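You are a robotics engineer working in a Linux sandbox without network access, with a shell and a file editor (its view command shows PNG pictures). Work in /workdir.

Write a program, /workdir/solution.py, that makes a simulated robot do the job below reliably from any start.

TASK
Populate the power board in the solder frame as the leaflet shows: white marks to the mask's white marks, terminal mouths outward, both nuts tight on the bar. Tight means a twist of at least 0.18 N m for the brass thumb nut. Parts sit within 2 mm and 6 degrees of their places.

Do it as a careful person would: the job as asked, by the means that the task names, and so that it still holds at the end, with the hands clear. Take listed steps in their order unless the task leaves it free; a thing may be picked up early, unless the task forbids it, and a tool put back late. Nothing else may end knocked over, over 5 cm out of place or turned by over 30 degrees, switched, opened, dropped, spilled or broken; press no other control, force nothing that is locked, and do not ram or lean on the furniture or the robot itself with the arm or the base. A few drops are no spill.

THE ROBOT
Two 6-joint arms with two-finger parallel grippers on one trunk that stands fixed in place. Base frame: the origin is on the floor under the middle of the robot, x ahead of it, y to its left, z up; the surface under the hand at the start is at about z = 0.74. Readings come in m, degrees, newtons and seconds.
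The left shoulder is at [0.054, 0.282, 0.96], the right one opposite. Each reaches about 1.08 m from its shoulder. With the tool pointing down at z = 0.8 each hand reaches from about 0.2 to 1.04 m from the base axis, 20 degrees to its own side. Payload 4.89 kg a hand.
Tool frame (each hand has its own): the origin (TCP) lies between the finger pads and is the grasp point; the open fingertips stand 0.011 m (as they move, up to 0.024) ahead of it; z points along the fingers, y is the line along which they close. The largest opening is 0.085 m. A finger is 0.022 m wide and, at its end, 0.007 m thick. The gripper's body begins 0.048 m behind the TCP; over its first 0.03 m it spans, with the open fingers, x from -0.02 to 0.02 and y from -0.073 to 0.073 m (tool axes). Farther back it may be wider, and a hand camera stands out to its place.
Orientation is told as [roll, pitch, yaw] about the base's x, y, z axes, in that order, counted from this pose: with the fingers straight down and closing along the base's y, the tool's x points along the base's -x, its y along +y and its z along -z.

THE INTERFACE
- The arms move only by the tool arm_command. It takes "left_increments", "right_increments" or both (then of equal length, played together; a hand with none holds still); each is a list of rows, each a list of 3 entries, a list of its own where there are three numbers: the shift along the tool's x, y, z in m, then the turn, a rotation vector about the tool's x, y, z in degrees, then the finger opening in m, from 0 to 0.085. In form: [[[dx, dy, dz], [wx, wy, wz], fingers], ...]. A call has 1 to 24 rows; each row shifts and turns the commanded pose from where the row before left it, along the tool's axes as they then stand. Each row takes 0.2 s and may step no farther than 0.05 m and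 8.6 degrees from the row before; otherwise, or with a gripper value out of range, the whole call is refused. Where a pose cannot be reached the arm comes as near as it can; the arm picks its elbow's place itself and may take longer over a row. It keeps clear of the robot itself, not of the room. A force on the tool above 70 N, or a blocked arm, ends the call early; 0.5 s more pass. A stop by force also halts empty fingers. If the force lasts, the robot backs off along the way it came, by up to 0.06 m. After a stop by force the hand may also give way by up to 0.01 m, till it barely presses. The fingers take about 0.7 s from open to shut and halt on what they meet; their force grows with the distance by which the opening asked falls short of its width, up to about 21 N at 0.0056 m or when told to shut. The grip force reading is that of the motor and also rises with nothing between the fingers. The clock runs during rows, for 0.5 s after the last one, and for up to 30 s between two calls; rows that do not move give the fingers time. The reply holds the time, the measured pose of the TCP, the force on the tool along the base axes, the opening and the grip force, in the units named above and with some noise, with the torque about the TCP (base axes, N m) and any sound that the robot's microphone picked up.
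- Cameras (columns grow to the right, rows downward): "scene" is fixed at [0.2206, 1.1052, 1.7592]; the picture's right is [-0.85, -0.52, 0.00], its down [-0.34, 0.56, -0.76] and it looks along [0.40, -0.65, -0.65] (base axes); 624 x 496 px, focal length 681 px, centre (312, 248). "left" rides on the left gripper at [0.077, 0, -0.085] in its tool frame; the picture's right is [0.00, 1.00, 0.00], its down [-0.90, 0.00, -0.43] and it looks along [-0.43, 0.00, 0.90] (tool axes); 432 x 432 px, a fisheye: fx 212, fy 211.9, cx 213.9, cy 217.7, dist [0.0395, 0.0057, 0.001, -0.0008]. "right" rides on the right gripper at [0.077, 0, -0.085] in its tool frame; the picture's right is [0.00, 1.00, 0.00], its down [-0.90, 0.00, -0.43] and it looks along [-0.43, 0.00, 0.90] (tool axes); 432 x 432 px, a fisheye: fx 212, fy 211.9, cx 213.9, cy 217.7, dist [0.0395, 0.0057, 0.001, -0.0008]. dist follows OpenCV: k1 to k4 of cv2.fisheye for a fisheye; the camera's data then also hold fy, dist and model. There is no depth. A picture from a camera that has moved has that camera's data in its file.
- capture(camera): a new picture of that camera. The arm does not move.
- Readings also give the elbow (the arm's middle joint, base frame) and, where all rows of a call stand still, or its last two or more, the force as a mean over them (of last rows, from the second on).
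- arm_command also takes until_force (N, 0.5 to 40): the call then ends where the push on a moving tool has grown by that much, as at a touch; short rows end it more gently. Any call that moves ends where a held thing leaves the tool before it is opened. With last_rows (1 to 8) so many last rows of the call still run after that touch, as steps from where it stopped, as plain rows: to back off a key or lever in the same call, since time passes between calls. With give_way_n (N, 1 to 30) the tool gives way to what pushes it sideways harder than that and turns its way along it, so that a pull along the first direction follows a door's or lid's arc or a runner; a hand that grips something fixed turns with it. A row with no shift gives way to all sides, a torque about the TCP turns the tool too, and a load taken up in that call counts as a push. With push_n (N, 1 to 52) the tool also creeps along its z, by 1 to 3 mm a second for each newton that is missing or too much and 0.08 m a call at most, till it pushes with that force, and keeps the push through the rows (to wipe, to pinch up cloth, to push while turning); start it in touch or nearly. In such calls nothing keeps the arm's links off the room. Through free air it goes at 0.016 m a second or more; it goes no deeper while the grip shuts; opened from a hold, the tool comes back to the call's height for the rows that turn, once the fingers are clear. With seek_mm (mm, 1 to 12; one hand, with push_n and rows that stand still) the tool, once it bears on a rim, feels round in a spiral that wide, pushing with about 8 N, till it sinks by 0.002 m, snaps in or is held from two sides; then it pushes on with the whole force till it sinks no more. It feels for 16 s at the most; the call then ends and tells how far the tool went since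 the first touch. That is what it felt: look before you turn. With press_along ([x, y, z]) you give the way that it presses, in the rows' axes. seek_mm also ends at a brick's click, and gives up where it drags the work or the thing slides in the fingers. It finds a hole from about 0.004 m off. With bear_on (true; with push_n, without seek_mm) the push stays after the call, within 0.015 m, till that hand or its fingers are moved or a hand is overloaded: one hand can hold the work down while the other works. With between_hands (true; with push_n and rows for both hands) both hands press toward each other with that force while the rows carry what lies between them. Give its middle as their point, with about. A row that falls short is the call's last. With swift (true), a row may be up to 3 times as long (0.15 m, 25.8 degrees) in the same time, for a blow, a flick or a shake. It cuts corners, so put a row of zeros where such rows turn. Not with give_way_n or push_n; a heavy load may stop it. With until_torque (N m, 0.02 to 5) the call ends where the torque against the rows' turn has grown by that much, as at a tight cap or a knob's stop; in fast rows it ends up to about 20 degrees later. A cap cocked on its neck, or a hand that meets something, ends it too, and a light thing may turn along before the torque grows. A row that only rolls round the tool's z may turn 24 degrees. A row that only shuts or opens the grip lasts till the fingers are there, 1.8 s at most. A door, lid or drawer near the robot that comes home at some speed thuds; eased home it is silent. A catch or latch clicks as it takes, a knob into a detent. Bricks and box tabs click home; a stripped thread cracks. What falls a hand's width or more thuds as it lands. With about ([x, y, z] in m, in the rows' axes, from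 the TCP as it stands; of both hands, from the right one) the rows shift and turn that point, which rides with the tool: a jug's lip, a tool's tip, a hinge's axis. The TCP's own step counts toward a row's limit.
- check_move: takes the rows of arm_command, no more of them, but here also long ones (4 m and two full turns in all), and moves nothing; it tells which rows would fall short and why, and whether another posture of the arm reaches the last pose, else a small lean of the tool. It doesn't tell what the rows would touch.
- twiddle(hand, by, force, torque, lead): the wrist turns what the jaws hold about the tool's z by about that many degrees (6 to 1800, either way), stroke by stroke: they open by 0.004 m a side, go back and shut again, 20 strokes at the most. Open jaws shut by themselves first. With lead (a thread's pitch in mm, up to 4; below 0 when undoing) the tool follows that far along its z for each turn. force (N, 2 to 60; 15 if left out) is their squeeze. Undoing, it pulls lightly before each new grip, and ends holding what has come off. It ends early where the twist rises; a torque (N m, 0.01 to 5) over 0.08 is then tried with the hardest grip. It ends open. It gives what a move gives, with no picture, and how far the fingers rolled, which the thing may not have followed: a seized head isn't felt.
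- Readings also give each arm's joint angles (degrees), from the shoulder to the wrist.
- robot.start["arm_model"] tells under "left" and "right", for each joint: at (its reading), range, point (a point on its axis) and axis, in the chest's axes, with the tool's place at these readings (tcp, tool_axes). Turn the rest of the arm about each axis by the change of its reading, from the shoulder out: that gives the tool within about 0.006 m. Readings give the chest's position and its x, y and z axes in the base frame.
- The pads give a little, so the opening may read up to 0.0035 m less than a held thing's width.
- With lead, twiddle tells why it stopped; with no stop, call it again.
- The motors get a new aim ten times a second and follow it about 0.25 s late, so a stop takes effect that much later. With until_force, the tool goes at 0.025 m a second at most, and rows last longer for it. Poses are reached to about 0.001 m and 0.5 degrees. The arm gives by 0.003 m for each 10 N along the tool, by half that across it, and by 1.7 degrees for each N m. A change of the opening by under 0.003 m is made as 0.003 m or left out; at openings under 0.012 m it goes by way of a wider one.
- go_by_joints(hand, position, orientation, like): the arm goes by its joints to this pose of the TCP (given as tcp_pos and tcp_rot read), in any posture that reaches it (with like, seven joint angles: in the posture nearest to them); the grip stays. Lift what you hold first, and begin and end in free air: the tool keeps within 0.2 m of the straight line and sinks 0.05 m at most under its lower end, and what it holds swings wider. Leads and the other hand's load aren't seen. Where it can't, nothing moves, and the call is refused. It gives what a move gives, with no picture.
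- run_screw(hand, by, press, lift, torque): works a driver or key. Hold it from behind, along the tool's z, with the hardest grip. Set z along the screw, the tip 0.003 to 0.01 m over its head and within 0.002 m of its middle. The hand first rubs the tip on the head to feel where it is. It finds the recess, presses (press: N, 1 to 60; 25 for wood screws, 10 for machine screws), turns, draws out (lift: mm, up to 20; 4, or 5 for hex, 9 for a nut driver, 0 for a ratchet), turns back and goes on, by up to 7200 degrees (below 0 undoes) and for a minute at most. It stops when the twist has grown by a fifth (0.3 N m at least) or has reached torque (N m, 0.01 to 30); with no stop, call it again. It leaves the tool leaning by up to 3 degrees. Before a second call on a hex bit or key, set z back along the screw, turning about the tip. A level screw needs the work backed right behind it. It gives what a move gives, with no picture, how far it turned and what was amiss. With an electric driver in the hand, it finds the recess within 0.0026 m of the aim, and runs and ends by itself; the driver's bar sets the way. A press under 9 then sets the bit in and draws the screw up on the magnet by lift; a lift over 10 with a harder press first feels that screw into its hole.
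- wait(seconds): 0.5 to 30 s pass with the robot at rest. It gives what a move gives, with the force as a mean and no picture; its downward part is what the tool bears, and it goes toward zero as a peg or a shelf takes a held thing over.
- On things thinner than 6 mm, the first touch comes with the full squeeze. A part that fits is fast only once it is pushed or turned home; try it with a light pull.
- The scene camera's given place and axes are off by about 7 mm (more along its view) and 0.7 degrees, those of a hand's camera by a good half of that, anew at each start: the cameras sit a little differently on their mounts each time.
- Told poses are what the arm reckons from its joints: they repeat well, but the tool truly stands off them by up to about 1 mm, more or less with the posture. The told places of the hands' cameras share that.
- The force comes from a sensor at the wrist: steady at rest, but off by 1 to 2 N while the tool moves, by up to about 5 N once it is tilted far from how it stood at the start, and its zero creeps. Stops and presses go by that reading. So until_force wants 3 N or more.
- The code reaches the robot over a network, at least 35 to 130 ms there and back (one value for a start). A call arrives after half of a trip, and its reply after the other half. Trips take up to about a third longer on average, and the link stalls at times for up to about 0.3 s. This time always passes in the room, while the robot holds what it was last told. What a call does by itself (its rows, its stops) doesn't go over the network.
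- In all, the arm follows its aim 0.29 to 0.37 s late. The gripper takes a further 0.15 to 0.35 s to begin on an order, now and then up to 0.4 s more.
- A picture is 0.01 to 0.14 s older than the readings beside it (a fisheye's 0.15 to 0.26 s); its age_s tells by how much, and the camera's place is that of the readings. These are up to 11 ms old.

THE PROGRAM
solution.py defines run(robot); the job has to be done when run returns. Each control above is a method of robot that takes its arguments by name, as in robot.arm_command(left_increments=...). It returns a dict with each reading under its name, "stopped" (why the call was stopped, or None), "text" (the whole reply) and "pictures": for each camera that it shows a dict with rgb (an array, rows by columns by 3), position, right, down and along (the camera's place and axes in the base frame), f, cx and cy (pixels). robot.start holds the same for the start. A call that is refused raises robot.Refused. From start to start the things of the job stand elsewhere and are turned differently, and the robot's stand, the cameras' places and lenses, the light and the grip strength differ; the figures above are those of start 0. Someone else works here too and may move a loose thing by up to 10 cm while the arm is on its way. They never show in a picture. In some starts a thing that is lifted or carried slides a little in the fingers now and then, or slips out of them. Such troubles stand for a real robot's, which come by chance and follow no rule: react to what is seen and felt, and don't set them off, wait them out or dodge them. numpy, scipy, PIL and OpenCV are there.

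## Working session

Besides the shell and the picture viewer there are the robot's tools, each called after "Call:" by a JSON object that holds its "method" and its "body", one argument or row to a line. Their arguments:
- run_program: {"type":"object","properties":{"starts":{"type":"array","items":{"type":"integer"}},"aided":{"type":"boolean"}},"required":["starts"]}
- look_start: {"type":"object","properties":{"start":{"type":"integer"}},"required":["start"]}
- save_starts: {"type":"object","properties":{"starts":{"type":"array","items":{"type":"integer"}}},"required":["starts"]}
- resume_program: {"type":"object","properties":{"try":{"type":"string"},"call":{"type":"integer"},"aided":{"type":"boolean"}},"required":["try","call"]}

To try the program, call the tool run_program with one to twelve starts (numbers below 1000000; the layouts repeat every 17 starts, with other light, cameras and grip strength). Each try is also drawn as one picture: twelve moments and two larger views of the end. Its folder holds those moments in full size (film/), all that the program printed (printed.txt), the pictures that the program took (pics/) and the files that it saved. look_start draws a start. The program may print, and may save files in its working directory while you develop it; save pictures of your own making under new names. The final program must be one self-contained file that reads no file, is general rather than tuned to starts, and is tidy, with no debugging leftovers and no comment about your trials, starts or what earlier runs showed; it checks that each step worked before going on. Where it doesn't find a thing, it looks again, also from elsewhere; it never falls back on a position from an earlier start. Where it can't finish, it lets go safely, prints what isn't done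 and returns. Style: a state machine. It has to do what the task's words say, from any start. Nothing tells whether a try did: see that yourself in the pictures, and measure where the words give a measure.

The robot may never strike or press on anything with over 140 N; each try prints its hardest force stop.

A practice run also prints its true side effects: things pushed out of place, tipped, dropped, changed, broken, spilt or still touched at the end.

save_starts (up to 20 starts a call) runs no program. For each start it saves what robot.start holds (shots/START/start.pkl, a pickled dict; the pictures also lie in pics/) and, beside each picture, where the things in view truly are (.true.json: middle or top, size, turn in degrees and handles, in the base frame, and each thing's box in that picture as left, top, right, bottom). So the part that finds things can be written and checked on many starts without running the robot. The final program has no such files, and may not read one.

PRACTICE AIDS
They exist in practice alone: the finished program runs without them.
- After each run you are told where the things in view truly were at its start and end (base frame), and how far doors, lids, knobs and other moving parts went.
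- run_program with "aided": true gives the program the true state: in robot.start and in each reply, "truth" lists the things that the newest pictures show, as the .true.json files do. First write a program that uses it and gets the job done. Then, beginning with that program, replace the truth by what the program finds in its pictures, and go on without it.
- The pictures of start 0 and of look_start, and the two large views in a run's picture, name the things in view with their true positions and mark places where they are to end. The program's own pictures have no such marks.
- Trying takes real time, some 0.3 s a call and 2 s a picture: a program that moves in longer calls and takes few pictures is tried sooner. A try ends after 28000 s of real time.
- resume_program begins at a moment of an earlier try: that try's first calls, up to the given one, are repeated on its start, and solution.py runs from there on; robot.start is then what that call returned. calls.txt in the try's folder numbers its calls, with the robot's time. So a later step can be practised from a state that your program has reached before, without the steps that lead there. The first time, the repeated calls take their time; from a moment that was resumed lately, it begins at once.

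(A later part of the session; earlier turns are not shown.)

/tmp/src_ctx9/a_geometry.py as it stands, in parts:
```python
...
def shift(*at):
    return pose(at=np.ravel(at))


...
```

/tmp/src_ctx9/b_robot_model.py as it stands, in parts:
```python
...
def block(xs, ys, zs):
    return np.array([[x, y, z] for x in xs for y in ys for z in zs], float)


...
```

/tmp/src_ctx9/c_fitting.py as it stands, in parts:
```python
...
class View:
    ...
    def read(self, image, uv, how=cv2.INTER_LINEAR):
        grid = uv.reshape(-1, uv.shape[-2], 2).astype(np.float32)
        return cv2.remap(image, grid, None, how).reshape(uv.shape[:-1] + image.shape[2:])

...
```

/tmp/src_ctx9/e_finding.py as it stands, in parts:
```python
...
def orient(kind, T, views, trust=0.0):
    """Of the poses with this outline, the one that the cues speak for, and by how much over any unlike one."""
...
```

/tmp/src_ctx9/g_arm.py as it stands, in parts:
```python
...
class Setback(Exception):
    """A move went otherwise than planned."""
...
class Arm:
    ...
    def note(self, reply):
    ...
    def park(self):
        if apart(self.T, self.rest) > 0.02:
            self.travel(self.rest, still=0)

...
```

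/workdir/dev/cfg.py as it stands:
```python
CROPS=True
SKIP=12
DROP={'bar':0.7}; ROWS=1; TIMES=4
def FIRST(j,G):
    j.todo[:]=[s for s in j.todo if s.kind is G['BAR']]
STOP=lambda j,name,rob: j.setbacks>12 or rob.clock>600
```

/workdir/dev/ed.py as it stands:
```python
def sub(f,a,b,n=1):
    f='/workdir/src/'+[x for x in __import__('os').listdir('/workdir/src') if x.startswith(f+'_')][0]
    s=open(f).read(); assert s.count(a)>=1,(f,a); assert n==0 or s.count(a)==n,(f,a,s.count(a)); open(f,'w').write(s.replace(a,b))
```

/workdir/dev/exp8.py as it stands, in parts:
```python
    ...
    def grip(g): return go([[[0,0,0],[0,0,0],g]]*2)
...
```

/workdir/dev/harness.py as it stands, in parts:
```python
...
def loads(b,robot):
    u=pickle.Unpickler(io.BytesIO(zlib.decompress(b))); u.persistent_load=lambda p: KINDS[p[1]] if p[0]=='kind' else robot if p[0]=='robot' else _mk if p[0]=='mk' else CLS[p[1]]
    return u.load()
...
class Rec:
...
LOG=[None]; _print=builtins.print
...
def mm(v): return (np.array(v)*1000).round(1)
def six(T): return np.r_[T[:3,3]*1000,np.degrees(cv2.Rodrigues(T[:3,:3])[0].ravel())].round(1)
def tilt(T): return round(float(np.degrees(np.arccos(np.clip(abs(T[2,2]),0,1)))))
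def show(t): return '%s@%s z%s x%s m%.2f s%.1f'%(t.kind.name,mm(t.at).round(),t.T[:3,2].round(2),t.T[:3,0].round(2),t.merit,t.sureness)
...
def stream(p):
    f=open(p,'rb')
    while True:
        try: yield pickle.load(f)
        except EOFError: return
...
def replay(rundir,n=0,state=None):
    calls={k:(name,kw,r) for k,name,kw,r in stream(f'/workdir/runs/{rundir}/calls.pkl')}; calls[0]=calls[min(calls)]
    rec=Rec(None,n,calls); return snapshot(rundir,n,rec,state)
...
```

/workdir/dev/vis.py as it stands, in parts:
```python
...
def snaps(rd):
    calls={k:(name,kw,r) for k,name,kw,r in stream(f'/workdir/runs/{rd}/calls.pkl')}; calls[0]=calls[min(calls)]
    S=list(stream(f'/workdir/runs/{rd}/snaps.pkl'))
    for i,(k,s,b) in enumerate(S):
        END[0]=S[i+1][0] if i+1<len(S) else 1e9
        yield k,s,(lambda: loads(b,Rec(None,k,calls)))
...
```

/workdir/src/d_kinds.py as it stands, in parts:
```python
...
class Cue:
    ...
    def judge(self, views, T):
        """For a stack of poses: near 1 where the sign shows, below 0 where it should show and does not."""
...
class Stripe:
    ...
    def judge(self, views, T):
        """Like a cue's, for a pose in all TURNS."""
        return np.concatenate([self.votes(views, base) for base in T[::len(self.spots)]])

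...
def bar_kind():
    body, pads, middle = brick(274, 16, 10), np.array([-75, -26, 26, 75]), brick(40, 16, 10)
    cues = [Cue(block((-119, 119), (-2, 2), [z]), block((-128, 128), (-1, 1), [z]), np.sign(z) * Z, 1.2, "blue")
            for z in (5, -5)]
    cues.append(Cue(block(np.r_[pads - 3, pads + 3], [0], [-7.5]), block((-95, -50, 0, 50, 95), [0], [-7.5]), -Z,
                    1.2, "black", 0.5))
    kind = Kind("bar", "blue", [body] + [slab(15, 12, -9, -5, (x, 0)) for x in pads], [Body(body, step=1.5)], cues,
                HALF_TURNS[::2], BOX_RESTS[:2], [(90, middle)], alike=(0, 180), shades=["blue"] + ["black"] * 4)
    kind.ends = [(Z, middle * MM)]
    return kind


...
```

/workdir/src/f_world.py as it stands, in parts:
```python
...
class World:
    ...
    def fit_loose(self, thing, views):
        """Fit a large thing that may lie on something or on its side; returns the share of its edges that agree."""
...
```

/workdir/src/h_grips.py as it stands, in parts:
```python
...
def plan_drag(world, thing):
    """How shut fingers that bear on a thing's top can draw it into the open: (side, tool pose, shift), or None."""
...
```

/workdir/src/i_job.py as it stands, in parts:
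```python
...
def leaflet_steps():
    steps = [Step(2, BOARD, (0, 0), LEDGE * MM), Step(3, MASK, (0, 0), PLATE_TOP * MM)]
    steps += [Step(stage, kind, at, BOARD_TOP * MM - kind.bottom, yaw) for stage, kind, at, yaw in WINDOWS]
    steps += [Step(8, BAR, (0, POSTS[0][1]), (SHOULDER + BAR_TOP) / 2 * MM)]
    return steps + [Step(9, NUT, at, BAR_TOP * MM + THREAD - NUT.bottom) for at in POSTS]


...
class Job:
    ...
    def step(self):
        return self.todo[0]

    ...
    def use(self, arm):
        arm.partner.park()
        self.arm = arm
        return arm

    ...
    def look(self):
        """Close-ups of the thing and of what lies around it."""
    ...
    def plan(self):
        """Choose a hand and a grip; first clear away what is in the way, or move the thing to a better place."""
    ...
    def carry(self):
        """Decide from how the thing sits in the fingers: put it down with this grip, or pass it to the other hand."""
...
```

```bash
cd /workdir && cat /tmp/t7.py; python3 /tmp/t6.py 2>&1 | tail -40
```

```text
exec(open('/workdir/dev/harness.py').read()); LOG[0]=io.StringIO()
rd='037_start36'; calls={k_:(name,kw,r) for k_,name,kw,r in stream(f'/workdir/runs/{rd}/calls.pkl')}; out=[]; sets=[]
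for k in (73,86,121,148,176,190):
    j=replay(rd,k,'look'); views=[]
    for n in range(k+1,k+9):
        if len(views)<3 and calls[n][0]=='capture':
            side=calls[n][1]['camera']; a=j.arms[side]; a.robot=Rec(None,n-1,{0:calls[min(calls)],n:calls[n]}); a.note(calls[n-1][2]); a.partner.T=a.partner.rest
            views.append(a.look())
    t=j.thing; t.T=t.T@shift(0,0,0.005); j.world.fit_loose(t,views); T=min(t.T@BAR.turns,key=lambda T:T[0,2])
    _print(k,[np.round(c.judge(views,T@BAR.turns),2) for c in BAR.cues[2:]])
    if k in(73,176):
        for v in views: out.append(zoom(v,put(T,np.array([.03,0,0])),.09,400,[(T,[Body(s/MM,step=2.5) for s in BAR.solids[1:]])],put(T,[[0,0,0]]),True,''))
save('/workdir/v/a.png',tile(out,3))
248 [0.01  0.016]
021_start0 707 0.95 [753. 111. 750.] [0. 0. 1.] lead 0.38 ['0.95', '0.42'] [array([ 0.6 ,  0.6 , -0.08]), array([ 0.  ,  0.  , -0.23])] []
021_start1 610 0.83 [714. 143. 749.] [-0.01 -0.    1.  ] lead 0.44 ['0.83', '0.62'] [array([0.21, 0.21, 0.  ]), array([ 0.  ,  0.  , -0.22])] []
021_start5 616 0.97 [769.  99. 748.] [0. 0. 1.] lead 0.45 ['0.98', '0.33'] [array([0.54, 0.54, 0.  ]), array([-0.11, -0.11, -0.23])] []
021_start6 716 0.84 [711. 150. 749.] [0. 0. 1.] lead 0.45 ['0.84', '0.51'] [array([0.73, 0.73, 0.  ]), array([ 0.  ,  0.  , -0.22])] []
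023_start10 680 0.91 [782.  64. 748.] [0. 0. 1.] lead 0.45 ['0.91', '0.55'] [array([0.29, 0.29, 0.  ]), array([-0.01, -0.01, -0.21])] (0,)
023_start11 827 0.85 [710. 150. 749.] [-0.  0.  1.] lead 0.45 ['0.86', '0.66'] [array([0.6, 0.6, 0. ]), array([ 0.  ,  0.  , -0.25])] (0,)
023_start8 650 0.81 [704.  53. 748.] [-0.  0.  1.] lead 0.45 ['0.81', '0.60'] [array([0.54, 0.54, 0.  ]), array([-0.09, -0.09, -0.25])] (0,)
034_start12 639 0.81 [715. 121. 749.] [ 0. -0.  1.] lead 0.45 ['0.81', '0.55'] [array([0.39, 0.39, 0.  ]), array([ 0.  ,  0.  , -0.22])] (0,)
034_start13 612 0.99 [736.  -6. 749.] [0. 0. 1.] lead 0.46 ['0.99', '0.57'] [array([0.68, 0.68, 0.  ]), array([-0.1 , -0.1 , -0.23])] (0,)
034_start14 671 0.85 [710. 100. 749.] [-0.  0.  1.] lead 0.45 ['0.85', '0.46'] [array([0.79, 0.79, 0.  ]), array([ 0.  ,  0.  , -0.23])] (0,)
034_start15 852 0.98 [733.  57. 750.] [-0.  0.  1.] lead 0.45 ['0.98', '0.59'] [array([0.35, 0.35, 0.  ]), array([-0.1 , -0.1 , -0.22])] (0,)
034_start16 644 0.99 [690. -29. 748.] [-0.  0.  1.] lead 0.46 ['0.99', '0.47'] [array([0.68, 0.68, 0.  ]), array([-0.11, -0.11, -0.24])] (0,)
034_start9 685 0.77 [712. 124. 750.] [-0.  0.  1.] lead 0.44 ['0.77', '0.40'] [array([0.33, 0.33, 0.  ]), array([ 0.  ,  0.  , -0.21])] (0,)
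035_start18 903 0.84 [715. 143. 750.] [-0.  0.  1.] lead 0.45 ['0.84', '0.65'] [array([0.52, 0.52, 0.  ]), array([ 0.  ,  0.  , -0.22])] (0,)
035_start23 1040 0.73 [711. 149. 749.] [-0. -0.  1.] lead 0.44 ['0.73', '0.64'] [array([0.16, 0.16, 0.  ]), array([ 0.  ,  0.  , -0.21])] (0,)
035_start25 1141 0.94 [704.  51. 750.] [-0.01  0.    1.  ] lead 0.45 ['0.95', '0.61'] [array([0.5, 0.5, 0. ]), array([-0.08, -0.08, -0.24])] (0,)
035_start27 1143 0.81 [782.  62. 749.] [ 0. -0.  1.] lead 0.44 ['0.81', '0.65'] [array([0.69, 0.69, 0.  ]), array([ 0.  ,  0.  , -0.21])] (0,)
036_start28 146 0.90 [710. 149. 748.] [0. 0. 1.] lead 0.44 ['0.90', '0.50'] [array([0.42, 0.42, 0.  ]), array([ 0.  ,  0.  , -0.21])] (0,)
036_start29 144 0.86 [715. 120. 749.] [0. 0. 1.] lead 0.45 ['0.86', '0.63'] [array([0.28, 0.28, 0.  ]), array([ 0.  ,  0.  , -0.22])] (0,)
036_start31 114 0.99 [711. 100. 750.] [-0.  0.  1.] lead 0.45 ['0.99', '0.49'] [array([0.74, 0.74, 0.  ]), array([-0.1 , -0.1 , -0.23])] (0,)
036_start32 133 0.98 [733.  58. 749.] [-0.  0.  1.] lead 0.45 ['0.97', '0.59'] [array([0.32, 0.32, 0.  ]), array([-0.09, -0.09, -0.23])] (0,)
036_start34 142 0.97 [752. 110. 750.] [-0.  0.  1.] lead 0.45 ['0.97', '0.61'] [array([0.09, 0.09, 0.  ]), array([-0.1 , -0.1 , -0.23])] (0,)
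037_start35 51 0.84 [714. 142. 750.] [-0.  0.  1.] lead 0.45 ['0.84', '0.47'] [array([0.46, 0.46, 0.  ]), array([ 0.  ,  0.  , -0.23])] (0,)
037_start36 51 0.90 [740. 116. 749.] [0. 0. 1.] lead 0.45 ['0.90', '0.61'] [array([0.47, 0.47, 0.  ]), array([ 0.  ,  0.  , -0.19])] (0,)
037_start36 73 0.86 [752. 121. 748.] [-0.99  0.15 -0.  ] lead 0.07 ['0.63', '0.86'] [array([0.08, 0.08, 0.07]), array([0., 0., 0.])] (90,)
037_start36 86 0.83 [755. 121. 748.] [-0.99  0.15 -0.  ] lead 0.01 ['0.62', '0.83'] [array([ 0.2,  0.2, -0. ]), array([0., 0., 0.])] (90,)
037_start36 99 0.83 [758. 120. 748.] [-0.99  0.15 -0.  ] lead 0.08 ['0.64', '0.83'] [array([0.21, 0.21, 0.06]), array([0., 0., 0.])] (90,)
037_start36 121 0.82 [770. 124. 748.] [-0.98  0.19 -0.  ] lead 0.08 ['0.62', '0.50'] [array([0.14, 0.14, 0.01]), array([0., 0., 0.])] (90,)
037_start36 148 0.81 [770. 125. 748.] [-0.98  0.19  0.  ] lead 0.06 ['0.65', '0.53'] [array([0.03, 0.03, 0.01]), array([0., 0., 0.])] (90,)
037_start36 176 0.84 [768. 125. 749.] [ 0.98 -0.19 -0.  ] lead 0.16 ['0.59', '0.84'] [array([ 0.  ,  0.  , -0.22]), array([0., 0., 0.])] (90,)
037_start36 190 0.91 [768. 125. 749.] [-0.98  0.19  0.  ] lead 0.01 ['0.54', '0.55'] [array([ 0.2 ,  0.2 , -0.03]), array([0., 0., 0.])] (90,)
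037_start38 51 0.98 [767. 177. 749.] [0. 0. 1.] lead 0.45 ['0.98', '0.48'] [array([0.72, 0.72, 0.  ]), array([-0.1 , -0.1 , -0.23])] (0,)
037_start39 51 0.90 [769.  99. 748.] [ 0. -0.  1.] lead 0.45 ['0.90', '0.51'] [array([0.61, 0.61, 0.  ]), array([ 0.  ,  0.  , -0.24])] (0,)
```

```bash
cd /workdir && cat > /tmp/t8.py <<'EOF'
exec(open('/workdir/dev/harness.py').read()); LOG[0]=io.StringIO()
import glob
pads=np.array([-75,-26,26,75]); on=np.r_[pads-4,pads,pads+4]; off=np.r_[pads-13,pads+13,pads-16,pads+16]
C=[Cue(block(off,[6*s],[-7.2]),block(on,[6*s],[-7.2]),s*Y,0.6,"shade",0.0) for s in (1,-1)]+[Cue(block(on,(-3,3),[-9]),block(off,(-3,3),[-5]),-Z,1.2,"black",0.0)]
for rd in ['037_start36','037_start35','037_start39','037_start38','034_start12','036_start34']:
    calls=None; done=0
    for k,s,b in stream(f'/workdir/runs/{rd}/snaps.pkl'):
        if s!='look': continue
        try: j=loads(b,None)
        except Exception as e: break
        if j.thing.kind is not BAR: continue
        if calls is None: calls={k_:(name,kw,r) for k_,name,kw,r in stream(f'/workdir/runs/{rd}/calls.pkl')}
        views=[]
        for n in range(k+1,k+9):
            if len(views)<3 and n in calls and calls[n][0]=='capture':
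                side=calls[n][1]['camera']; a=j.arms[side]; a.robot=Rec(None,n-1,{0:calls[min(calls)],n:calls[n]}); a.note(calls[n-1][2]); a.partner.T=a.partner.rest
                views.append(a.look())
        t=j.thing; t.T=t.T@shift(0,0,0.005); LOG[0]=io.StringIO()
        share=j.world.fit_loose(t,views); T=max(t.T@BAR.turns,key=lambda T:T[2,2]-T[0,2])
        _print(rd,k,'%.2f'%share,mm(T[:3,3]).round(),T[:3,2].round(2),[np.round(c.judge(views,T@BAR.turns),2) for c in C], np.round(sum(c.judge(views,T@BAR.turns) for c in C),2))
EOF
python3 /tmp/t8.py 2>&1 | tail -40
```

```text
037_start36 86 0.83 [755. 121. 748.] [-0.99  0.15 -0.  ] [array([ 0.  , -0.26]), array([-0.01,  0.  ]), array([ 0.52, -0.05])] [ 0.51 -0.31]
037_start36 99 0.83 [758. 120. 748.] [-0.99  0.15 -0.  ] [array([ 0.  , -0.25]), array([-0.07,  0.  ]), array([ 0.5 , -0.08])] [ 0.43 -0.32]
037_start36 121 0.82 [770. 124. 748.] [-0.98  0.19 -0.  ] [array([ 0.  , -0.25]), array([-0.07,  0.  ]), array([ 0.51, -0.15])] [ 0.44 -0.4 ]
037_start36 148 0.81 [770. 125. 748.] [-0.98  0.19  0.  ] [array([ 0.  , -0.25]), array([-0.07,  0.  ]), array([ 0.52, -0.1 ])] [ 0.45 -0.35]
037_start36 176 0.84 [768. 125. 749.] [-0.98  0.19  0.  ] [array([ 0.  , -0.25]), array([0.33, 0.  ]), array([ 0.19, -0.3 ])] [ 0.52 -0.55]
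037_start36 190 0.91 [768. 125. 749.] [-0.98  0.19  0.  ] [array([ 0.  , -0.25]), array([0.24, 0.  ]), array([ 0.42, -0.26])] [ 0.66 -0.51]
037_start35 51 0.84 [714. 142. 750.] [-0.  0.  1.] [array([-0.09, -0.24]), array([-0.18, -0.19]), array([ 0.  , -0.25])] [-0.26 -0.68]
037_start39 51 0.90 [769.  99. 748.] [ 0. -0.  1.] [array([-0.09, -0.23]), array([-0.18, -0.18]), array([ 0.  , -0.26])] [-0.27 -0.66]
037_start38 51 0.98 [767. 177. 749.] [0. 0. 1.] [array([-0.07, -0.17]), array([-0.15, -0.16]), array([ 0.  , -0.25])] [-0.21 -0.59]
037_start38 73 0.99 [794. 168. 749.] [0. 0. 1.] [array([-0.11, -0.19]), array([-0.19, -0.17]), array([ 0.  , -0.25])] [-0.3  -0.62]
037_start38 79 0.94 [794. 168. 749.] [ 0. -0.  1.] [array([-0.09, -0.18]), array([-0.18, -0.17]), array([ 0.  , -0.25])] [-0.28 -0.6 ]
037_start38 85 0.99 [794. 169. 749.] [0. 0. 1.] [array([-0.09, -0.18]), array([-0.15, -0.16]), array([ 0.  , -0.25])] [-0.25 -0.59]
037_start38 91 0.99 [794. 169. 749.] [0. 0. 1.] [array([-0.13, -0.19]), array([-0.2 , -0.16]), array([ 0.  , -0.25])] [-0.32 -0.6 ]
037_start38 97 0.99 [794. 169. 750.] [0. 0. 1.] [array([-0.08, -0.17]), array([-0.17, -0.16]), array([ 0.  , -0.25])] [-0.25 -0.59]
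037_start38 103 0.97 [794. 169. 750.] [0. 0. 1.] [array([-0.06, -0.18]), array([-0.17, -0.16]), array([ 0.  , -0.25])] [-0.24 -0.59]
037_start38 109 0.97 [794. 168. 749.] [0. 0. 1.] [array([-0.11, -0.16]), array([-0.16, -0.17]), array([ 0.  , -0.25])] [-0.28 -0.59]
037_start38 115 0.96 [794. 169. 749.] [0. 0. 1.] [array([-0.08, -0.19]), array([-0.19, -0.15]), array([ 0.  , -0.25])] [-0.26 -0.59]
037_start38 121 0.99 [794. 169. 750.] [0.01 0.   1.  ] [array([-0.09, -0.17]), array([-0.16, -0.17]), array([ 0.  , -0.25])] [-0.25 -0.59]
037_start38 127 0.98 [794. 168. 749.] [0.01 0.   1.  ] [array([-0.1 , -0.17]), array([-0.17, -0.17]), array([ 0.  , -0.25])] [-0.26 -0.6 ]
037_start38 133 0.94 [794. 168. 749.] [0.01 0.   1.  ] [array([-0.11, -0.18]), array([-0.18, -0.16]), array([ 0.  , -0.25])] [-0.29 -0.59]
Traceback (most recent call last):
  File "/tmp/t8.py", line 19, in <module>
    share=j.world.fit_loose(t,views); T=max(t.T@BAR.turns,key=lambda T:T[2,2]-T[0,2])
  File "/workdir/src/f_world.py", line 162, in fit_loose
    share = self.fit_large(thing, views, True)
  File "<string>", line 59, in g
  File "/workdir/src/f_world.py", line 145, in fit_large
    T, share = refine(thing.kind, thing.T, views, (play, play, 0.0005), (0.003, 0.003, 0.03), reaches_px)
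               ~~~~~~^^^^^^^^^^^^^^^^^^^^^^^^^^^^^^^^^^^^^^^^^^^^^^^^^^^^^^^^^^^^^^^^^^^^^^^^^^^^^^^^^^^^
  File "/workdir/src/e_finding.py", line 84, in refine
    x, share = fit_outline(views, kind.edges, lambda x, k: nudged(T, x), spread, reaches_px)
               ~~~~~~~~~~~^^^^^^^^^^^^^^^^^^^^^^^^^^^^^^^^^^^^^^^^^^^^^^^^^^^^^^^^^^^^^^^^^^
  File "/workdir/src/c_fitting.py", line 239, in fit_outline
    r = misfit(x)
  File "/workdir/src/c_fitting.py", line 229, in misfit
    return np.concatenate([np.sum(view.pixels(put(inv(camera(view, x)) @ place(x, k), points)) * normal, 1) - level
           ~~~~~~~~~~~~~~^^^^^^^^^^^^^^^^^^^^^^^^^^^^^^^^^^^^^^^^^^^^^^^^^^^^^^^^^^^^^^^^^^^^^^^^^^^^^^^^^^^^^^^^^^
ValueError: need at least one array to concatenate
```

```bash
cd /workdir && cat > /tmp/e1.py <<'EOF'
exec(open('/workdir/dev/ed.py').read())
sub('d','''    cues.append(Cue(block(np.r_[pads - 3, pads + 3], [0], [-7.5]), block((-95, -50, 0, 50, 95), [0], [-7.5]), -Z,
                    1.2, "black", 0.5))
''','''    on, off = (np.add.outer(pads, steps).ravel() for steps in ((-4, 0, 4), (-16, -13, 13, 16)))
    cues += [Cue(block(off, [6 * s], [-7.2]), block(on, [6 * s], [-7.2]), s * Y, 0.6, "shade", 0.0) for s in (1, -1)]
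    cues.append(Cue(block(on, (-3, 3), [-9]), block(off, (-3, 3), [-5]), -Z, 1.2, "black", 0.0))
''')
sub('i','''        arm.partner.park()
        arm.opening, views = WIDEST, []
''','''        if not tools:
            raise Setback("the place cannot be seen from near")
        arm.partner.park()
        arm.opening, views = WIDEST, []
''')
EOF
python3 /tmp/e1.py; python3 /tmp/t6.py 2>&1 | cut -c1-110 | tail -34
cat > /tmp/t9.py <<'EOF'
exec(open('/workdir/dev/harness.py').read()); LOG[0]=io.StringIO()
for rd,k in (('037_start36',86),('037_start36',176),('037_start38',79)):
    calls={k_:(name,kw,r) for k_,name,kw,r in stream(f'/workdir/runs/{rd}/calls.pkl')}
    j=replay(rd,k,'look'); views=[]
    for n in range(k+1,k+9):
        if len(views)<3 and calls[n][0]=='capture':
            side=calls[n][1]['camera']; a=j.arms[side]; a.robot=Rec(None,n-1,{0:calls[min(calls)],n:calls[n]}); a.note(calls[n-1][2]); a.partner.T=a.partner.rest
            views.append(a.look())
    t=j.thing; t.T=t.T@shift(0,0,0.005); j.world.fit_loose(t,views); t.T=orient(BAR,t.T,views,0.2)[0]; t.doubt=FINE
    j.todo[0]=[s for s in leaflet_steps() if s.kind is BAR][0]; j.step.tries=1
    Arm.park=lambda a:None
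    t0=time.time(); r=Job.plan(j); _print(rd,k,show(t),r,'%.1fs'%(time.time()-t0),j.spot is not None and mm(j.spot[:3,3]))
    if r=='pick':
        _print(j.arm.side,six(j.grip.tools[0]),j.grip.widths,tilt(t.T@j.grip.tools[0]))
        a=j.arm; a.held=t; a.grip=inv(j.grip.tools[0]); a.width=j.grip.widths[0]
        t0=time.time(); r=Job.carry(j); _print(' carry',r,'%.1fs'%(time.time()-t0),j.passing and (six(j.passing[0].tools[0]),six(j.passing[1])))
    if r=='drag':
        t0=time.time(); p=plan_drag(j.world,t); _print(p and (p[0],six(p[1]),mm(p[2])),'%.1fs'%(time.time()-t0))
EOF
python3 /tmp/t9.py
```

```text
248 [0.01  0.016]
021_start0 707 0.95 [753. 111. 750.] [0. 0. 1.] lead 1.28 ['0.95', '0.42'] [array([ 0.6 ,  0.6 , -0.12,  0.62,
021_start1 610 0.83 [714. 143. 749.] [-0.01 -0.    1.  ] lead 0.56 ['0.83', '0.62'] [array([ 0.21,  0.21, -0.1
021_start5 616 0.97 [769.  99. 748.] [0. 0. 1.] lead 0.72 ['0.98', '0.33'] [array([ 0.54,  0.54, -0.02, -0.1 ,
021_start6 716 0.84 [711. 150. 749.] [0. 0. 1.] lead 0.55 ['0.84', '0.51'] [array([ 0.73,  0.73, -0.11, -0.17,
023_start10 680 0.91 [782.  64. 748.] [0. 0. 1.] lead 0.58 ['0.91', '0.55'] [array([ 0.29,  0.29, -0.12, -0.1 
023_start11 827 0.85 [710. 150. 749.] [-0.  0.  1.] lead 0.60 ['0.86', '0.66'] [array([ 0.6 ,  0.6 , -0.08, -0
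023_start8 650 0.81 [704.  53. 748.] [-0.  0.  1.] lead 0.51 ['0.81', '0.60'] [array([ 0.54,  0.54, -0.12, -0.
034_start12 639 0.81 [715. 121. 749.] [ 0. -0.  1.] lead 0.50 ['0.81', '0.55'] [array([ 0.39,  0.39, -0.15, -0
034_start13 612 0.99 [736.  -6. 749.] [0. 0. 1.] lead 0.58 ['0.99', '0.57'] [array([ 0.68,  0.68, -0.15, -0.1 
034_start14 671 0.85 [710. 100. 749.] [-0.  0.  1.] lead 0.61 ['0.85', '0.46'] [array([ 0.79,  0.79, -0.09, -0
034_start15 852 0.98 [733.  57. 750.] [-0.  0.  1.] lead 0.58 ['0.98', '0.59'] [array([ 0.35,  0.35, -0.13, -0
034_start16 644 0.99 [690. -29. 748.] [-0.  0.  1.] lead 0.67 ['0.99', '0.47'] [array([ 0.68,  0.68, -0.11, -0
034_start9 685 0.77 [712. 124. 750.] [-0.  0.  1.] lead 0.54 ['0.77', '0.40'] [array([ 0.33,  0.33, -0.13, -0.
035_start18 903 0.84 [715. 143. 750.] [-0.  0.  1.] lead 0.56 ['0.84', '0.65'] [array([ 0.52,  0.52, -0.12, -0
035_start23 1040 0.73 [711. 149. 749.] [-0. -0.  1.] lead 0.55 ['0.73', '0.64'] [array([ 0.16,  0.16, -0.07, -
035_start25 1141 0.94 [704.  51. 750.] [-0.01  0.    1.  ] lead 0.54 ['0.95', '0.61'] [array([ 0.5 ,  0.5 , -0
035_start27 1143 0.81 [782.  62. 749.] [ 0. -0.  1.] lead 0.58 ['0.81', '0.65'] [array([ 0.69,  0.69, -0.07, -
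036_start28 146 0.90 [710. 149. 748.] [0. 0. 1.] lead 0.47 ['0.90', '0.50'] [array([ 0.42,  0.42, -0.14, -0.16
036_start29 144 0.86 [715. 120. 749.] [0. 0. 1.] lead 0.50 ['0.86', '0.63'] [array([ 0.28,  0.28, -0.14, -0.17
036_start31 114 0.99 [711. 100. 750.] [-0.  0.  1.] lead 0.59 ['0.99', '0.49'] [array([ 0.74,  0.74, -0.11, -0
036_start32 133 0.98 [733.  58. 749.] [-0.  0.  1.] lead 0.63 ['0.97', '0.59'] [array([ 0.32,  0.32, -0.11, -0
036_start34 142 0.97 [752. 110. 750.] [-0.  0.  1.] lead 0.65 ['0.97', '0.61'] [array([ 0.09,  0.09, -0.13, -0
037_start35 51 0.84 [714. 142. 750.] [-0.  0.  1.] lead 0.62 ['0.84', '0.47'] [array([ 0.46,  0.46, -0.09, -0.
037_start36 51 0.90 [740. 116. 749.] [0. 0. 1.] lead 0.90 ['0.90', '0.61'] [array([ 0.47,  0.47, -0.08,  0.21,
037_start36 73 0.86 [752. 121. 748.] [-0.99  0.15 -0.  ] lead 0.50 ['0.63', '0.86'] [array([0.08, 0.08, 0.  , 
037_start36 86 0.83 [755. 121. 748.] [-0.99  0.15 -0.  ] lead 0.62 ['0.62', '0.83'] [array([0.2 , 0.2 , 0.  , 
037_start36 99 0.83 [758. 120. 748.] [-0.99  0.15 -0.  ] lead 0.56 ['0.64', '0.83'] [array([0.21, 0.21, 0.  , 
037_start36 121 0.82 [770. 124. 748.] [-0.98  0.19 -0.  ] lead 0.64 ['0.62', '0.50'] [array([0.14, 0.14, 0.  ,
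037_start36 148 0.81 [770. 125. 748.] [-0.98  0.19  0.  ] lead 0.60 ['0.65', '0.53'] [array([0.03, 0.03, 0.  ,
037_start36 176 0.84 [768. 125. 749.] [-0.98  0.19  0.  ] lead 0.87 ['0.59', '0.84'] [array([0.  , 0.  , 0.  ,
037_start36 190 0.91 [768. 125. 749.] [-0.98  0.19  0.  ] lead 0.96 ['0.54', '0.55'] [array([0.2 , 0.2 , 0.  ,
037_start38 51 0.98 [767. 177. 749.] [0. 0. 1.] lead 0.57 ['0.98', '0.48'] [array([ 0.72,  0.72, -0.07, -0.15,
037_start39 51 0.90 [769.  99. 748.] [ 0. -0.  1.] lead 0.60 ['0.90', '0.51'] [array([ 0.61,  0.61, -0.09, -0.
037_start36 86 bar@[755. 121. 748.] z[-0.99  0.15 -0.  ] x[ 0.15  0.99 -0.  ] m1.00 s0.0 pick 0.7s False
right [ -0.  -24.5   0.    0.  127.3 127.3] [0.01] 0
 carry hand_over 0.2s (array([-39.4,   0. ,  25.1, 179.3,   0. ,  15.7]), array([740. , -82. , 833.3, -60.1, -12.1,  30.9]))
037_start36 176 bar@[768. 125. 749.] z[-0.98  0.19  0.  ] x[0.19 0.98 0.  ] m1.00 s0.0 look 0.8s False
037_start38 79 bar@[794. 168. 749.] z[ 0. -0.  1.] x[0.01 1.   0.  ] m1.00 s0.0 drag 0.7s False
('left', array([792.2, 166.6, 768.6,  23.5, 178.5,   0. ]), array([-21.4, -18. ,   0. ])) 2.7s
```

```bash
cd /workdir && cat > dev/cfg.py <<'EOF'
CROPS=True
SKIP=12
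DROP={'bar':1.0}; ROWS=1; TIMES=2
def FIRST(j,G):
    j.todo[:]=[s for s in j.todo if s.kind is G['BAR']]
STOP=lambda j,name,rob: j.setbacks>12 or rob.clock>600
EOF
```

```text
(no output)
```

Call:
{"method": "run_program", "body": {
  "starts": [36,38,40,41,42,43],
  "aided": true
}}

```text
start 36: the program ran to its end; ended at 604 s after 233 calls; force stops 0; side effects: pb film capacitor is still touched; picture: runs/038_start36/film.png
truly, at the start (base frame, m): solder frame middle [0.87, 0.119, 0.769], turned -100.0 degrees; blue transformer middle [0.648, 0.249, 0.756], turned 162.0 degrees; large black capacitor middle [0.614, 0.321, 0.753], turned 115.0 degrees; large black capacitor middle [0.609, -0.155, 0.753], turned 120.0 degrees; upright copper choke middle [0.64, 0.07, 0.757], turned 54.0 degrees; red film capacitor middle [0.746, -0.053, 0.746], turned 78.0 degrees; red film capacitor middle [0.705, 0.053, 0.746], turned 106.0 degrees; purple capacitor middle [0.763, -0.302, 0.749], turned -119.0 degrees; purple capacitor middle [0.724, 0.259, 0.749], turned -63.0 degrees; black relay middle [0.78, 0.506, 0.753], turned 90.0 degrees; black relay middle [0.702, -0.383, 0.753], turned 170.0 degrees; grey terminal block middle [0.68, 0.518, 0.747], turned -23.0 degrees; grey terminal block middle [0.802, -0.209, 0.747], turned -80.0 degrees; bare power board middle [0.9, 0.469, 0.757], turned 93.0 degrees; brown placement mask middle [0.975, -0.286, 0.757], turned 117.0 degrees; blue hold-down bar middle [0.739, 0.117, 0.747], turned -91.0 degrees
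truly, at the end (base frame, m): solder frame middle [0.87, 0.119, 0.769], turned -100.0 degrees; blue transformer middle [0.648, 0.249, 0.756], turned 162.0 degrees; large black capacitor middle [0.614, 0.321, 0.753], turned 115.0 degrees; large black capacitor middle [0.609, -0.155, 0.753], turned 120.0 degrees; upright copper choke middle [0.64, 0.07, 0.757], turned 54.0 degrees; red film capacitor middle [0.809, -0.063, 0.746], turned 138.0 degrees; red film capacitor middle [0.706, 0.081, 0.818], turned 75.0 degrees; purple capacitor middle [0.763, -0.302, 0.749], turned -119.0 degrees; purple capacitor middle [0.724, 0.259, 0.749], turned -63.0 degrees; black relay middle [0.78, 0.506, 0.753], turned 90.0 degrees; black relay middle [0.702, -0.383, 0.753], turned 170.0 degrees; grey terminal block middle [0.68, 0.518, 0.747], turned -23.0 degrees; grey terminal block middle [0.802, -0.209, 0.747], turned -80.0 degrees; bare power board middle [0.9, 0.469, 0.757], turned 93.0 degrees; brown placement mask middle [0.975, -0.286, 0.757], turned 117.0 degrees; blue hold-down bar middle [0.768, 0.12, 0.747], turned -100.0 degrees
left ['bar'] setbacks 1 {'find_dropped': 1, 'put_aside': 3, 'look_again': 4} real 866 cpu 210

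start 38: the program ran to its end; ended at 614 s after 161 calls; force stops 0; side effects: none; picture: runs/038_start38/film.png
truly, at the start (base frame, m): solder frame middle [0.895, 0.15, 0.769], turned -90.0 degrees; blue transformer middle [1.045, 0.265, 0.756], turned 60.0 degrees; large black capacitor middle [1.021, 0.341, 0.752], turned 162.0 degrees; large black capacitor middle [0.678, -0.159, 0.753], turned 24.0 degrees; upright copper choke middle [0.854, -0.178, 0.757], turned -78.0 degrees; red film capacitor middle [0.857, -0.064, 0.746], turned -127.0 degrees; red film capacitor middle [0.654, 0.375, 0.746], turned -160.0 degrees; purple capacitor middle [1.03, -0.005, 0.749], turned -6.0 degrees; purple capacitor middle [0.678, 0.097, 0.749], turned -52.0 degrees; black relay middle [0.698, 0.287, 0.753], turned 91.0 degrees; black relay middle [0.797, -0.224, 0.76], turned 158.0 degrees; grey terminal block middle [0.662, 0.441, 0.747], turned 17.0 degrees; grey terminal block middle [0.659, -0.071, 0.747], turned -41.0 degrees; bare power board middle [0.969, 0.483, 0.757], turned -74.0 degrees; brown placement mask middle [0.994, -0.165, 0.757], turned -118.0 degrees; blue hold-down bar middle [0.767, 0.177, 0.747], turned -90.0 degrees
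truly, at the end (base frame, m): solder frame middle [0.895, 0.15, 0.769], turned -90.0 degrees; blue transformer middle [1.045, 0.265, 0.756], turned 60.0 degrees; large black capacitor middle [1.021, 0.341, 0.752], turned 162.0 degrees; large black capacitor middle [0.678, -0.159, 0.753], turned 24.0 degrees; upright copper choke middle [0.854, -0.178, 0.757], turned -78.0 degrees; red film capacitor middle [0.857, -0.064, 0.746], turned -127.0 degrees; red film capacitor middle [0.654, 0.375, 0.746], turned -160.0 degrees; purple capacitor middle [1.03, -0.005, 0.749], turned -6.0 degrees; purple capacitor middle [0.678, 0.097, 0.749], turned -52.0 degrees; black relay middle [0.698, 0.287, 0.753], turned 91.0 degrees; black relay middle [0.797, -0.224, 0.76], turned 158.0 degrees; grey terminal block middle [0.662, 0.441, 0.747], turned 17.0 degrees; grey terminal block middle [0.659, -0.071, 0.747], turned -41.0 degrees; bare power board middle [0.969, 0.483, 0.757], turned -74.0 degrees; brown placement mask middle [0.994, -0.165, 0.757], turned -118.0 degrees; blue hold-down bar middle [0.789, 0.17, 0.747], turned -91.0 degrees
left ['bar'] setbacks 1 {'find_dropped': 1, 'look_again': 3} real 1329 cpu 627

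start 40: the program ran to its end; ended at 624 s after 153 calls; force stops 0; side effects: none; picture: runs/038_start40/film.png
truly, at the start (base frame, m): solder frame middle [0.86, 0.178, 0.769], turned 105.0 degrees; blue transformer middle [0.755, 0.589, 0.756], turned -126.0 degrees; large black capacitor middle [0.639, 0.607, 0.753], turned -52.0 degrees; large black capacitor middle [0.609, -0.006, 0.753], turned -167.0 degrees; upright copper choke middle [0.778, -0.011, 0.757], turned 23.0 degrees; red film capacitor middle [0.621, 0.098, 0.746], turned 74.0 degrees; red film capacitor middle [0.798, 0.467, 0.746], turned -89.0 degrees; purple capacitor middle [0.636, 0.043, 0.749], turned 113.0 degrees; purple capacitor middle [0.825, 0.409, 0.749], turned -35.0 degrees; black relay middle [0.629, 0.528, 0.753], turned 36.0 degrees; black relay middle [0.765, -0.277, 0.747], turned -152.0 degrees; grey terminal block middle [0.628, 0.39, 0.747], turned 157.0 degrees; grey terminal block middle [0.804, -0.169, 0.747], turned -89.0 degrees; bare power board middle [0.992, 0.493, 0.757], turned -172.0 degrees; brown placement mask middle [0.914, -0.13, 0.757], turned -87.0 degrees; blue hold-down bar middle [0.71, 0.15, 0.747], turned -90.0 degrees
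truly, at the end (base frame, m): solder frame middle [0.86, 0.178, 0.769], turned 105.0 degrees; blue transformer middle [0.755, 0.589, 0.756], turned -126.0 degrees; large black capacitor middle [0.639, 0.607, 0.753], turned -52.0 degrees; large black capacitor middle [0.609, -0.006, 0.753], turned -167.0 degrees; upright copper choke middle [0.778, -0.011, 0.757], turned 23.0 degrees; red film capacitor middle [0.621, 0.098, 0.746], turned 74.0 degrees; red film capacitor middle [0.798, 0.467, 0.746], turned -89.0 degrees; purple capacitor middle [0.636, 0.043, 0.749], turned 113.0 degrees; purple capacitor middle [0.825, 0.409, 0.749], turned -35.0 degrees; black relay middle [0.629, 0.528, 0.753], turned 36.0 degrees; black relay middle [0.765, -0.277, 0.747], turned -152.0 degrees; grey terminal block middle [0.628, 0.39, 0.747], turned 157.0 degrees; grey terminal block middle [0.804, -0.169, 0.747], turned -89.0 degrees; bare power board middle [0.992, 0.493, 0.757], turned -172.0 degrees; brown placement mask middle [0.914, -0.13, 0.757], turned -87.0 degrees; blue hold-down bar middle [0.821, 0.172, 0.759], turned -86.0 degrees
left ['bar'] setbacks 1 {'find_dropped': 1, 'look_again': 9} real 1236 cpu 555

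start 41: the program ran to its end; ended at 316 s after 133 calls; force stops 0; side effects: none; picture: runs/038_start41/film.png
truly, at the start (base frame, m): solder frame middle [0.872, 0.061, 0.769], turned -86.0 degrees; blue transformer middle [0.608, 0.38, 0.756], turned 166.0 degrees; large black capacitor middle [0.632, 0.254, 0.752], turned 17.0 degrees; large black capacitor middle [0.639, -0.089, 0.753], turned 13.0 degrees; upright copper choke middle [0.627, -0.237, 0.748], turned 130.0 degrees; red film capacitor middle [0.598, -0.282, 0.746], turned 136.0 degrees; red film capacitor middle [0.649, 0.215, 0.746], turned 24.0 degrees; purple capacitor middle [0.684, -0.273, 0.763], turned -120.0 degrees; purple capacitor middle [0.731, 0.514, 0.749], turned -43.0 degrees; black relay middle [0.633, 0.175, 0.753], turned 28.0 degrees; black relay middle [0.674, 0.024, 0.753], turned -137.0 degrees; grey terminal block middle [0.941, 0.274, 0.747], turned -178.0 degrees; grey terminal block middle [0.709, -0.404, 0.747], turned 36.0 degrees; bare power board middle [0.925, 0.434, 0.757], turned 128.0 degrees; brown placement mask middle [0.929, -0.362, 0.757], turned -164.0 degrees; blue hold-down bar middle [0.738, 0.084, 0.747], turned -97.0 degrees
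truly, at the end (base frame, m): solder frame middle [0.872, 0.061, 0.769], turned -86.0 degrees; blue transformer middle [0.608, 0.38, 0.756], turned 166.0 degrees; large black capacitor middle [0.632, 0.254, 0.752], turned 17.0 degrees; large black capacitor middle [0.639, -0.089, 0.753], turned 13.0 degrees; upright copper choke middle [0.627, -0.237, 0.748], turned 130.0 degrees; red film capacitor middle [0.598, -0.282, 0.746], turned 136.0 degrees; red film capacitor middle [0.649, 0.215, 0.746], turned 24.0 degrees; purple capacitor middle [0.684, -0.273, 0.763], turned -120.0 degrees; purple capacitor middle [0.731, 0.514, 0.749], turned -43.0 degrees; black relay middle [0.633, 0.175, 0.753], turned 28.0 degrees; black relay middle [0.674, 0.024, 0.753], turned -137.0 degrees; grey terminal block middle [0.941, 0.274, 0.747], turned -178.0 degrees; grey terminal block middle [0.709, -0.404, 0.747], turned 36.0 degrees; bare power board middle [0.925, 0.434, 0.757], turned 128.0 degrees; brown placement mask middle [0.929, -0.362, 0.757], turned -164.0 degrees; blue hold-down bar middle [0.828, 0.058, 0.78], turned -86.0 degrees
left [] setbacks 2 {'find_dropped': 2, 'hand_over': 1, 'inspect': 1} real 655 cpu 159

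start 42: the program ran to its end; ended at 495 s after 168 calls; force stops 0; side effects: none; picture: runs/038_start42/film.png
truly, at the start (base frame, m): solder frame middle [0.845, 0.05, 0.769], turned -90.0 degrees; blue transformer middle [0.725, 0.519, 0.756], turned 13.0 degrees; large black capacitor middle [0.755, 0.481, 0.753], turned -75.0 degrees; large black capacitor middle [0.629, -0.091, 0.753], turned -166.0 degrees; upright copper choke middle [0.622, -0.171, 0.757], turned -2.0 degrees; red film capacitor middle [0.633, 0.166, 0.746], turned -178.0 degrees; red film capacitor middle [0.606, 0.46, 0.746], turned -77.0 degrees; purple capacitor middle [0.637, -0.316, 0.749], turned 169.0 degrees; purple capacitor middle [0.621, 0.019, 0.749], turned -86.0 degrees; black relay middle [0.917, 0.25, 0.753], turned 133.0 degrees; black relay middle [0.631, -0.047, 0.753], turned -25.0 degrees; grey terminal block middle [0.863, 0.276, 0.747], turned 133.0 degrees; grey terminal block middle [0.69, -0.395, 0.747], turned 166.0 degrees; bare power board middle [0.921, 0.424, 0.757], turned 76.0 degrees; brown placement mask middle [0.944, -0.327, 0.757], turned 128.0 degrees; blue hold-down bar middle [0.704, 0.052, 0.747], turned -99.0 degrees
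truly, at the end (base frame, m): solder frame middle [0.845, 0.05, 0.769], turned -90.0 degrees; blue transformer middle [0.725, 0.519, 0.756], turned 13.0 degrees; large black capacitor middle [0.755, 0.481, 0.753], turned -75.0 degrees; large black capacitor middle [0.629, -0.091, 0.753], turned -166.0 degrees; upright copper choke middle [0.622, -0.171, 0.757], turned -2.0 degrees; red film capacitor middle [0.633, 0.166, 0.746], turned -178.0 degrees; red film capacitor middle [0.606, 0.46, 0.746], turned -77.0 degrees; purple capacitor middle [0.637, -0.316, 0.749], turned 169.0 degrees; purple capacitor middle [0.621, 0.019, 0.749], turned -86.0 degrees; black relay middle [0.917, 0.25, 0.753], turned 133.0 degrees; black relay middle [0.631, -0.047, 0.753], turned -25.0 degrees; grey terminal block middle [0.863, 0.276, 0.747], turned 133.0 degrees; grey terminal block middle [0.69, -0.395, 0.747], turned 166.0 degrees; bare power board middle [0.921, 0.424, 0.757], turned 76.0 degrees; brown placement mask middle [0.944, -0.327, 0.757], turned 128.0 degrees; blue hold-down bar middle [0.801, 0.05, 0.78], turned -90.0 degrees
left [] setbacks 3 {'find_dropped': 3, 'look_again': 1, 'hand_over': 2} real 920 cpu 267

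start 43: the program ran to its end; ended at 376 s after 150 calls; force stops 0; side effects: none; picture: runs/038_start43/film.png
truly, at the start (base frame, m): solder frame middle [0.867, 0.106, 0.769], turned -75.0 degrees; blue transformer middle [0.898, 0.316, 0.756], turned -160.0 degrees; large black capacitor middle [0.636, 0.401, 0.752], turned 164.0 degrees; large black capacitor middle [0.694, -0.068, 0.753], turned -2.0 degrees; upright copper choke middle [0.629, -0.177, 0.757], turned 98.0 degrees; red film capacitor middle [0.625, 0.057, 0.746], turned 15.0 degrees; red film capacitor middle [0.686, 0.535, 0.746], turned 149.0 degrees; purple capacitor middle [0.673, -0.299, 0.749], turned 154.0 degrees; purple capacitor middle [0.605, 0.233, 0.749], turned 120.0 degrees; black relay middle [0.807, 0.308, 0.753], turned -152.0 degrees; black relay middle [0.734, -0.334, 0.753], turned 179.0 degrees; grey terminal block middle [0.766, 0.59, 0.747], turned 109.0 degrees; grey terminal block middle [0.808, -0.179, 0.747], turned 56.0 degrees; bare power board middle [0.959, 0.472, 0.757], turned 90.0 degrees; brown placement mask middle [0.943, -0.237, 0.757], turned 2.0 degrees; blue hold-down bar middle [0.712, 0.123, 0.747], turned -91.0 degrees
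truly, at the end (base frame, m): solder frame middle [0.867, 0.106, 0.769], turned -75.0 degrees; blue transformer middle [0.898, 0.316, 0.756], turned -160.0 degrees; large black capacitor middle [0.636, 0.401, 0.752], turned 164.0 degrees; large black capacitor middle [0.694, -0.068, 0.753], turned -2.0 degrees; upright copper choke middle [0.629, -0.177, 0.757], turned 98.0 degrees; red film capacitor middle [0.625, 0.057, 0.746], turned 15.0 degrees; red film capacitor middle [0.686, 0.535, 0.746], turned 149.0 degrees; purple capacitor middle [0.673, -0.299, 0.749], turned 154.0 degrees; purple capacitor middle [0.605, 0.233, 0.749], turned 120.0 degrees; black relay middle [0.807, 0.308, 0.753], turned -152.0 degrees; black relay middle [0.734, -0.334, 0.753], turned 179.0 degrees; grey terminal block middle [0.766, 0.59, 0.747], turned 109.0 degrees; grey terminal block middle [0.808, -0.179, 0.747], turned 56.0 degrees; bare power board middle [0.959, 0.472, 0.757], turned 90.0 degrees; brown placement mask middle [0.943, -0.237, 0.757], turned 2.0 degrees; blue hold-down bar middle [0.825, 0.096, 0.78], turned -75.0 degrees
left [] setbacks 3 {'find_dropped': 3, 'hand_over': 1} real 722 cpu 189
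```

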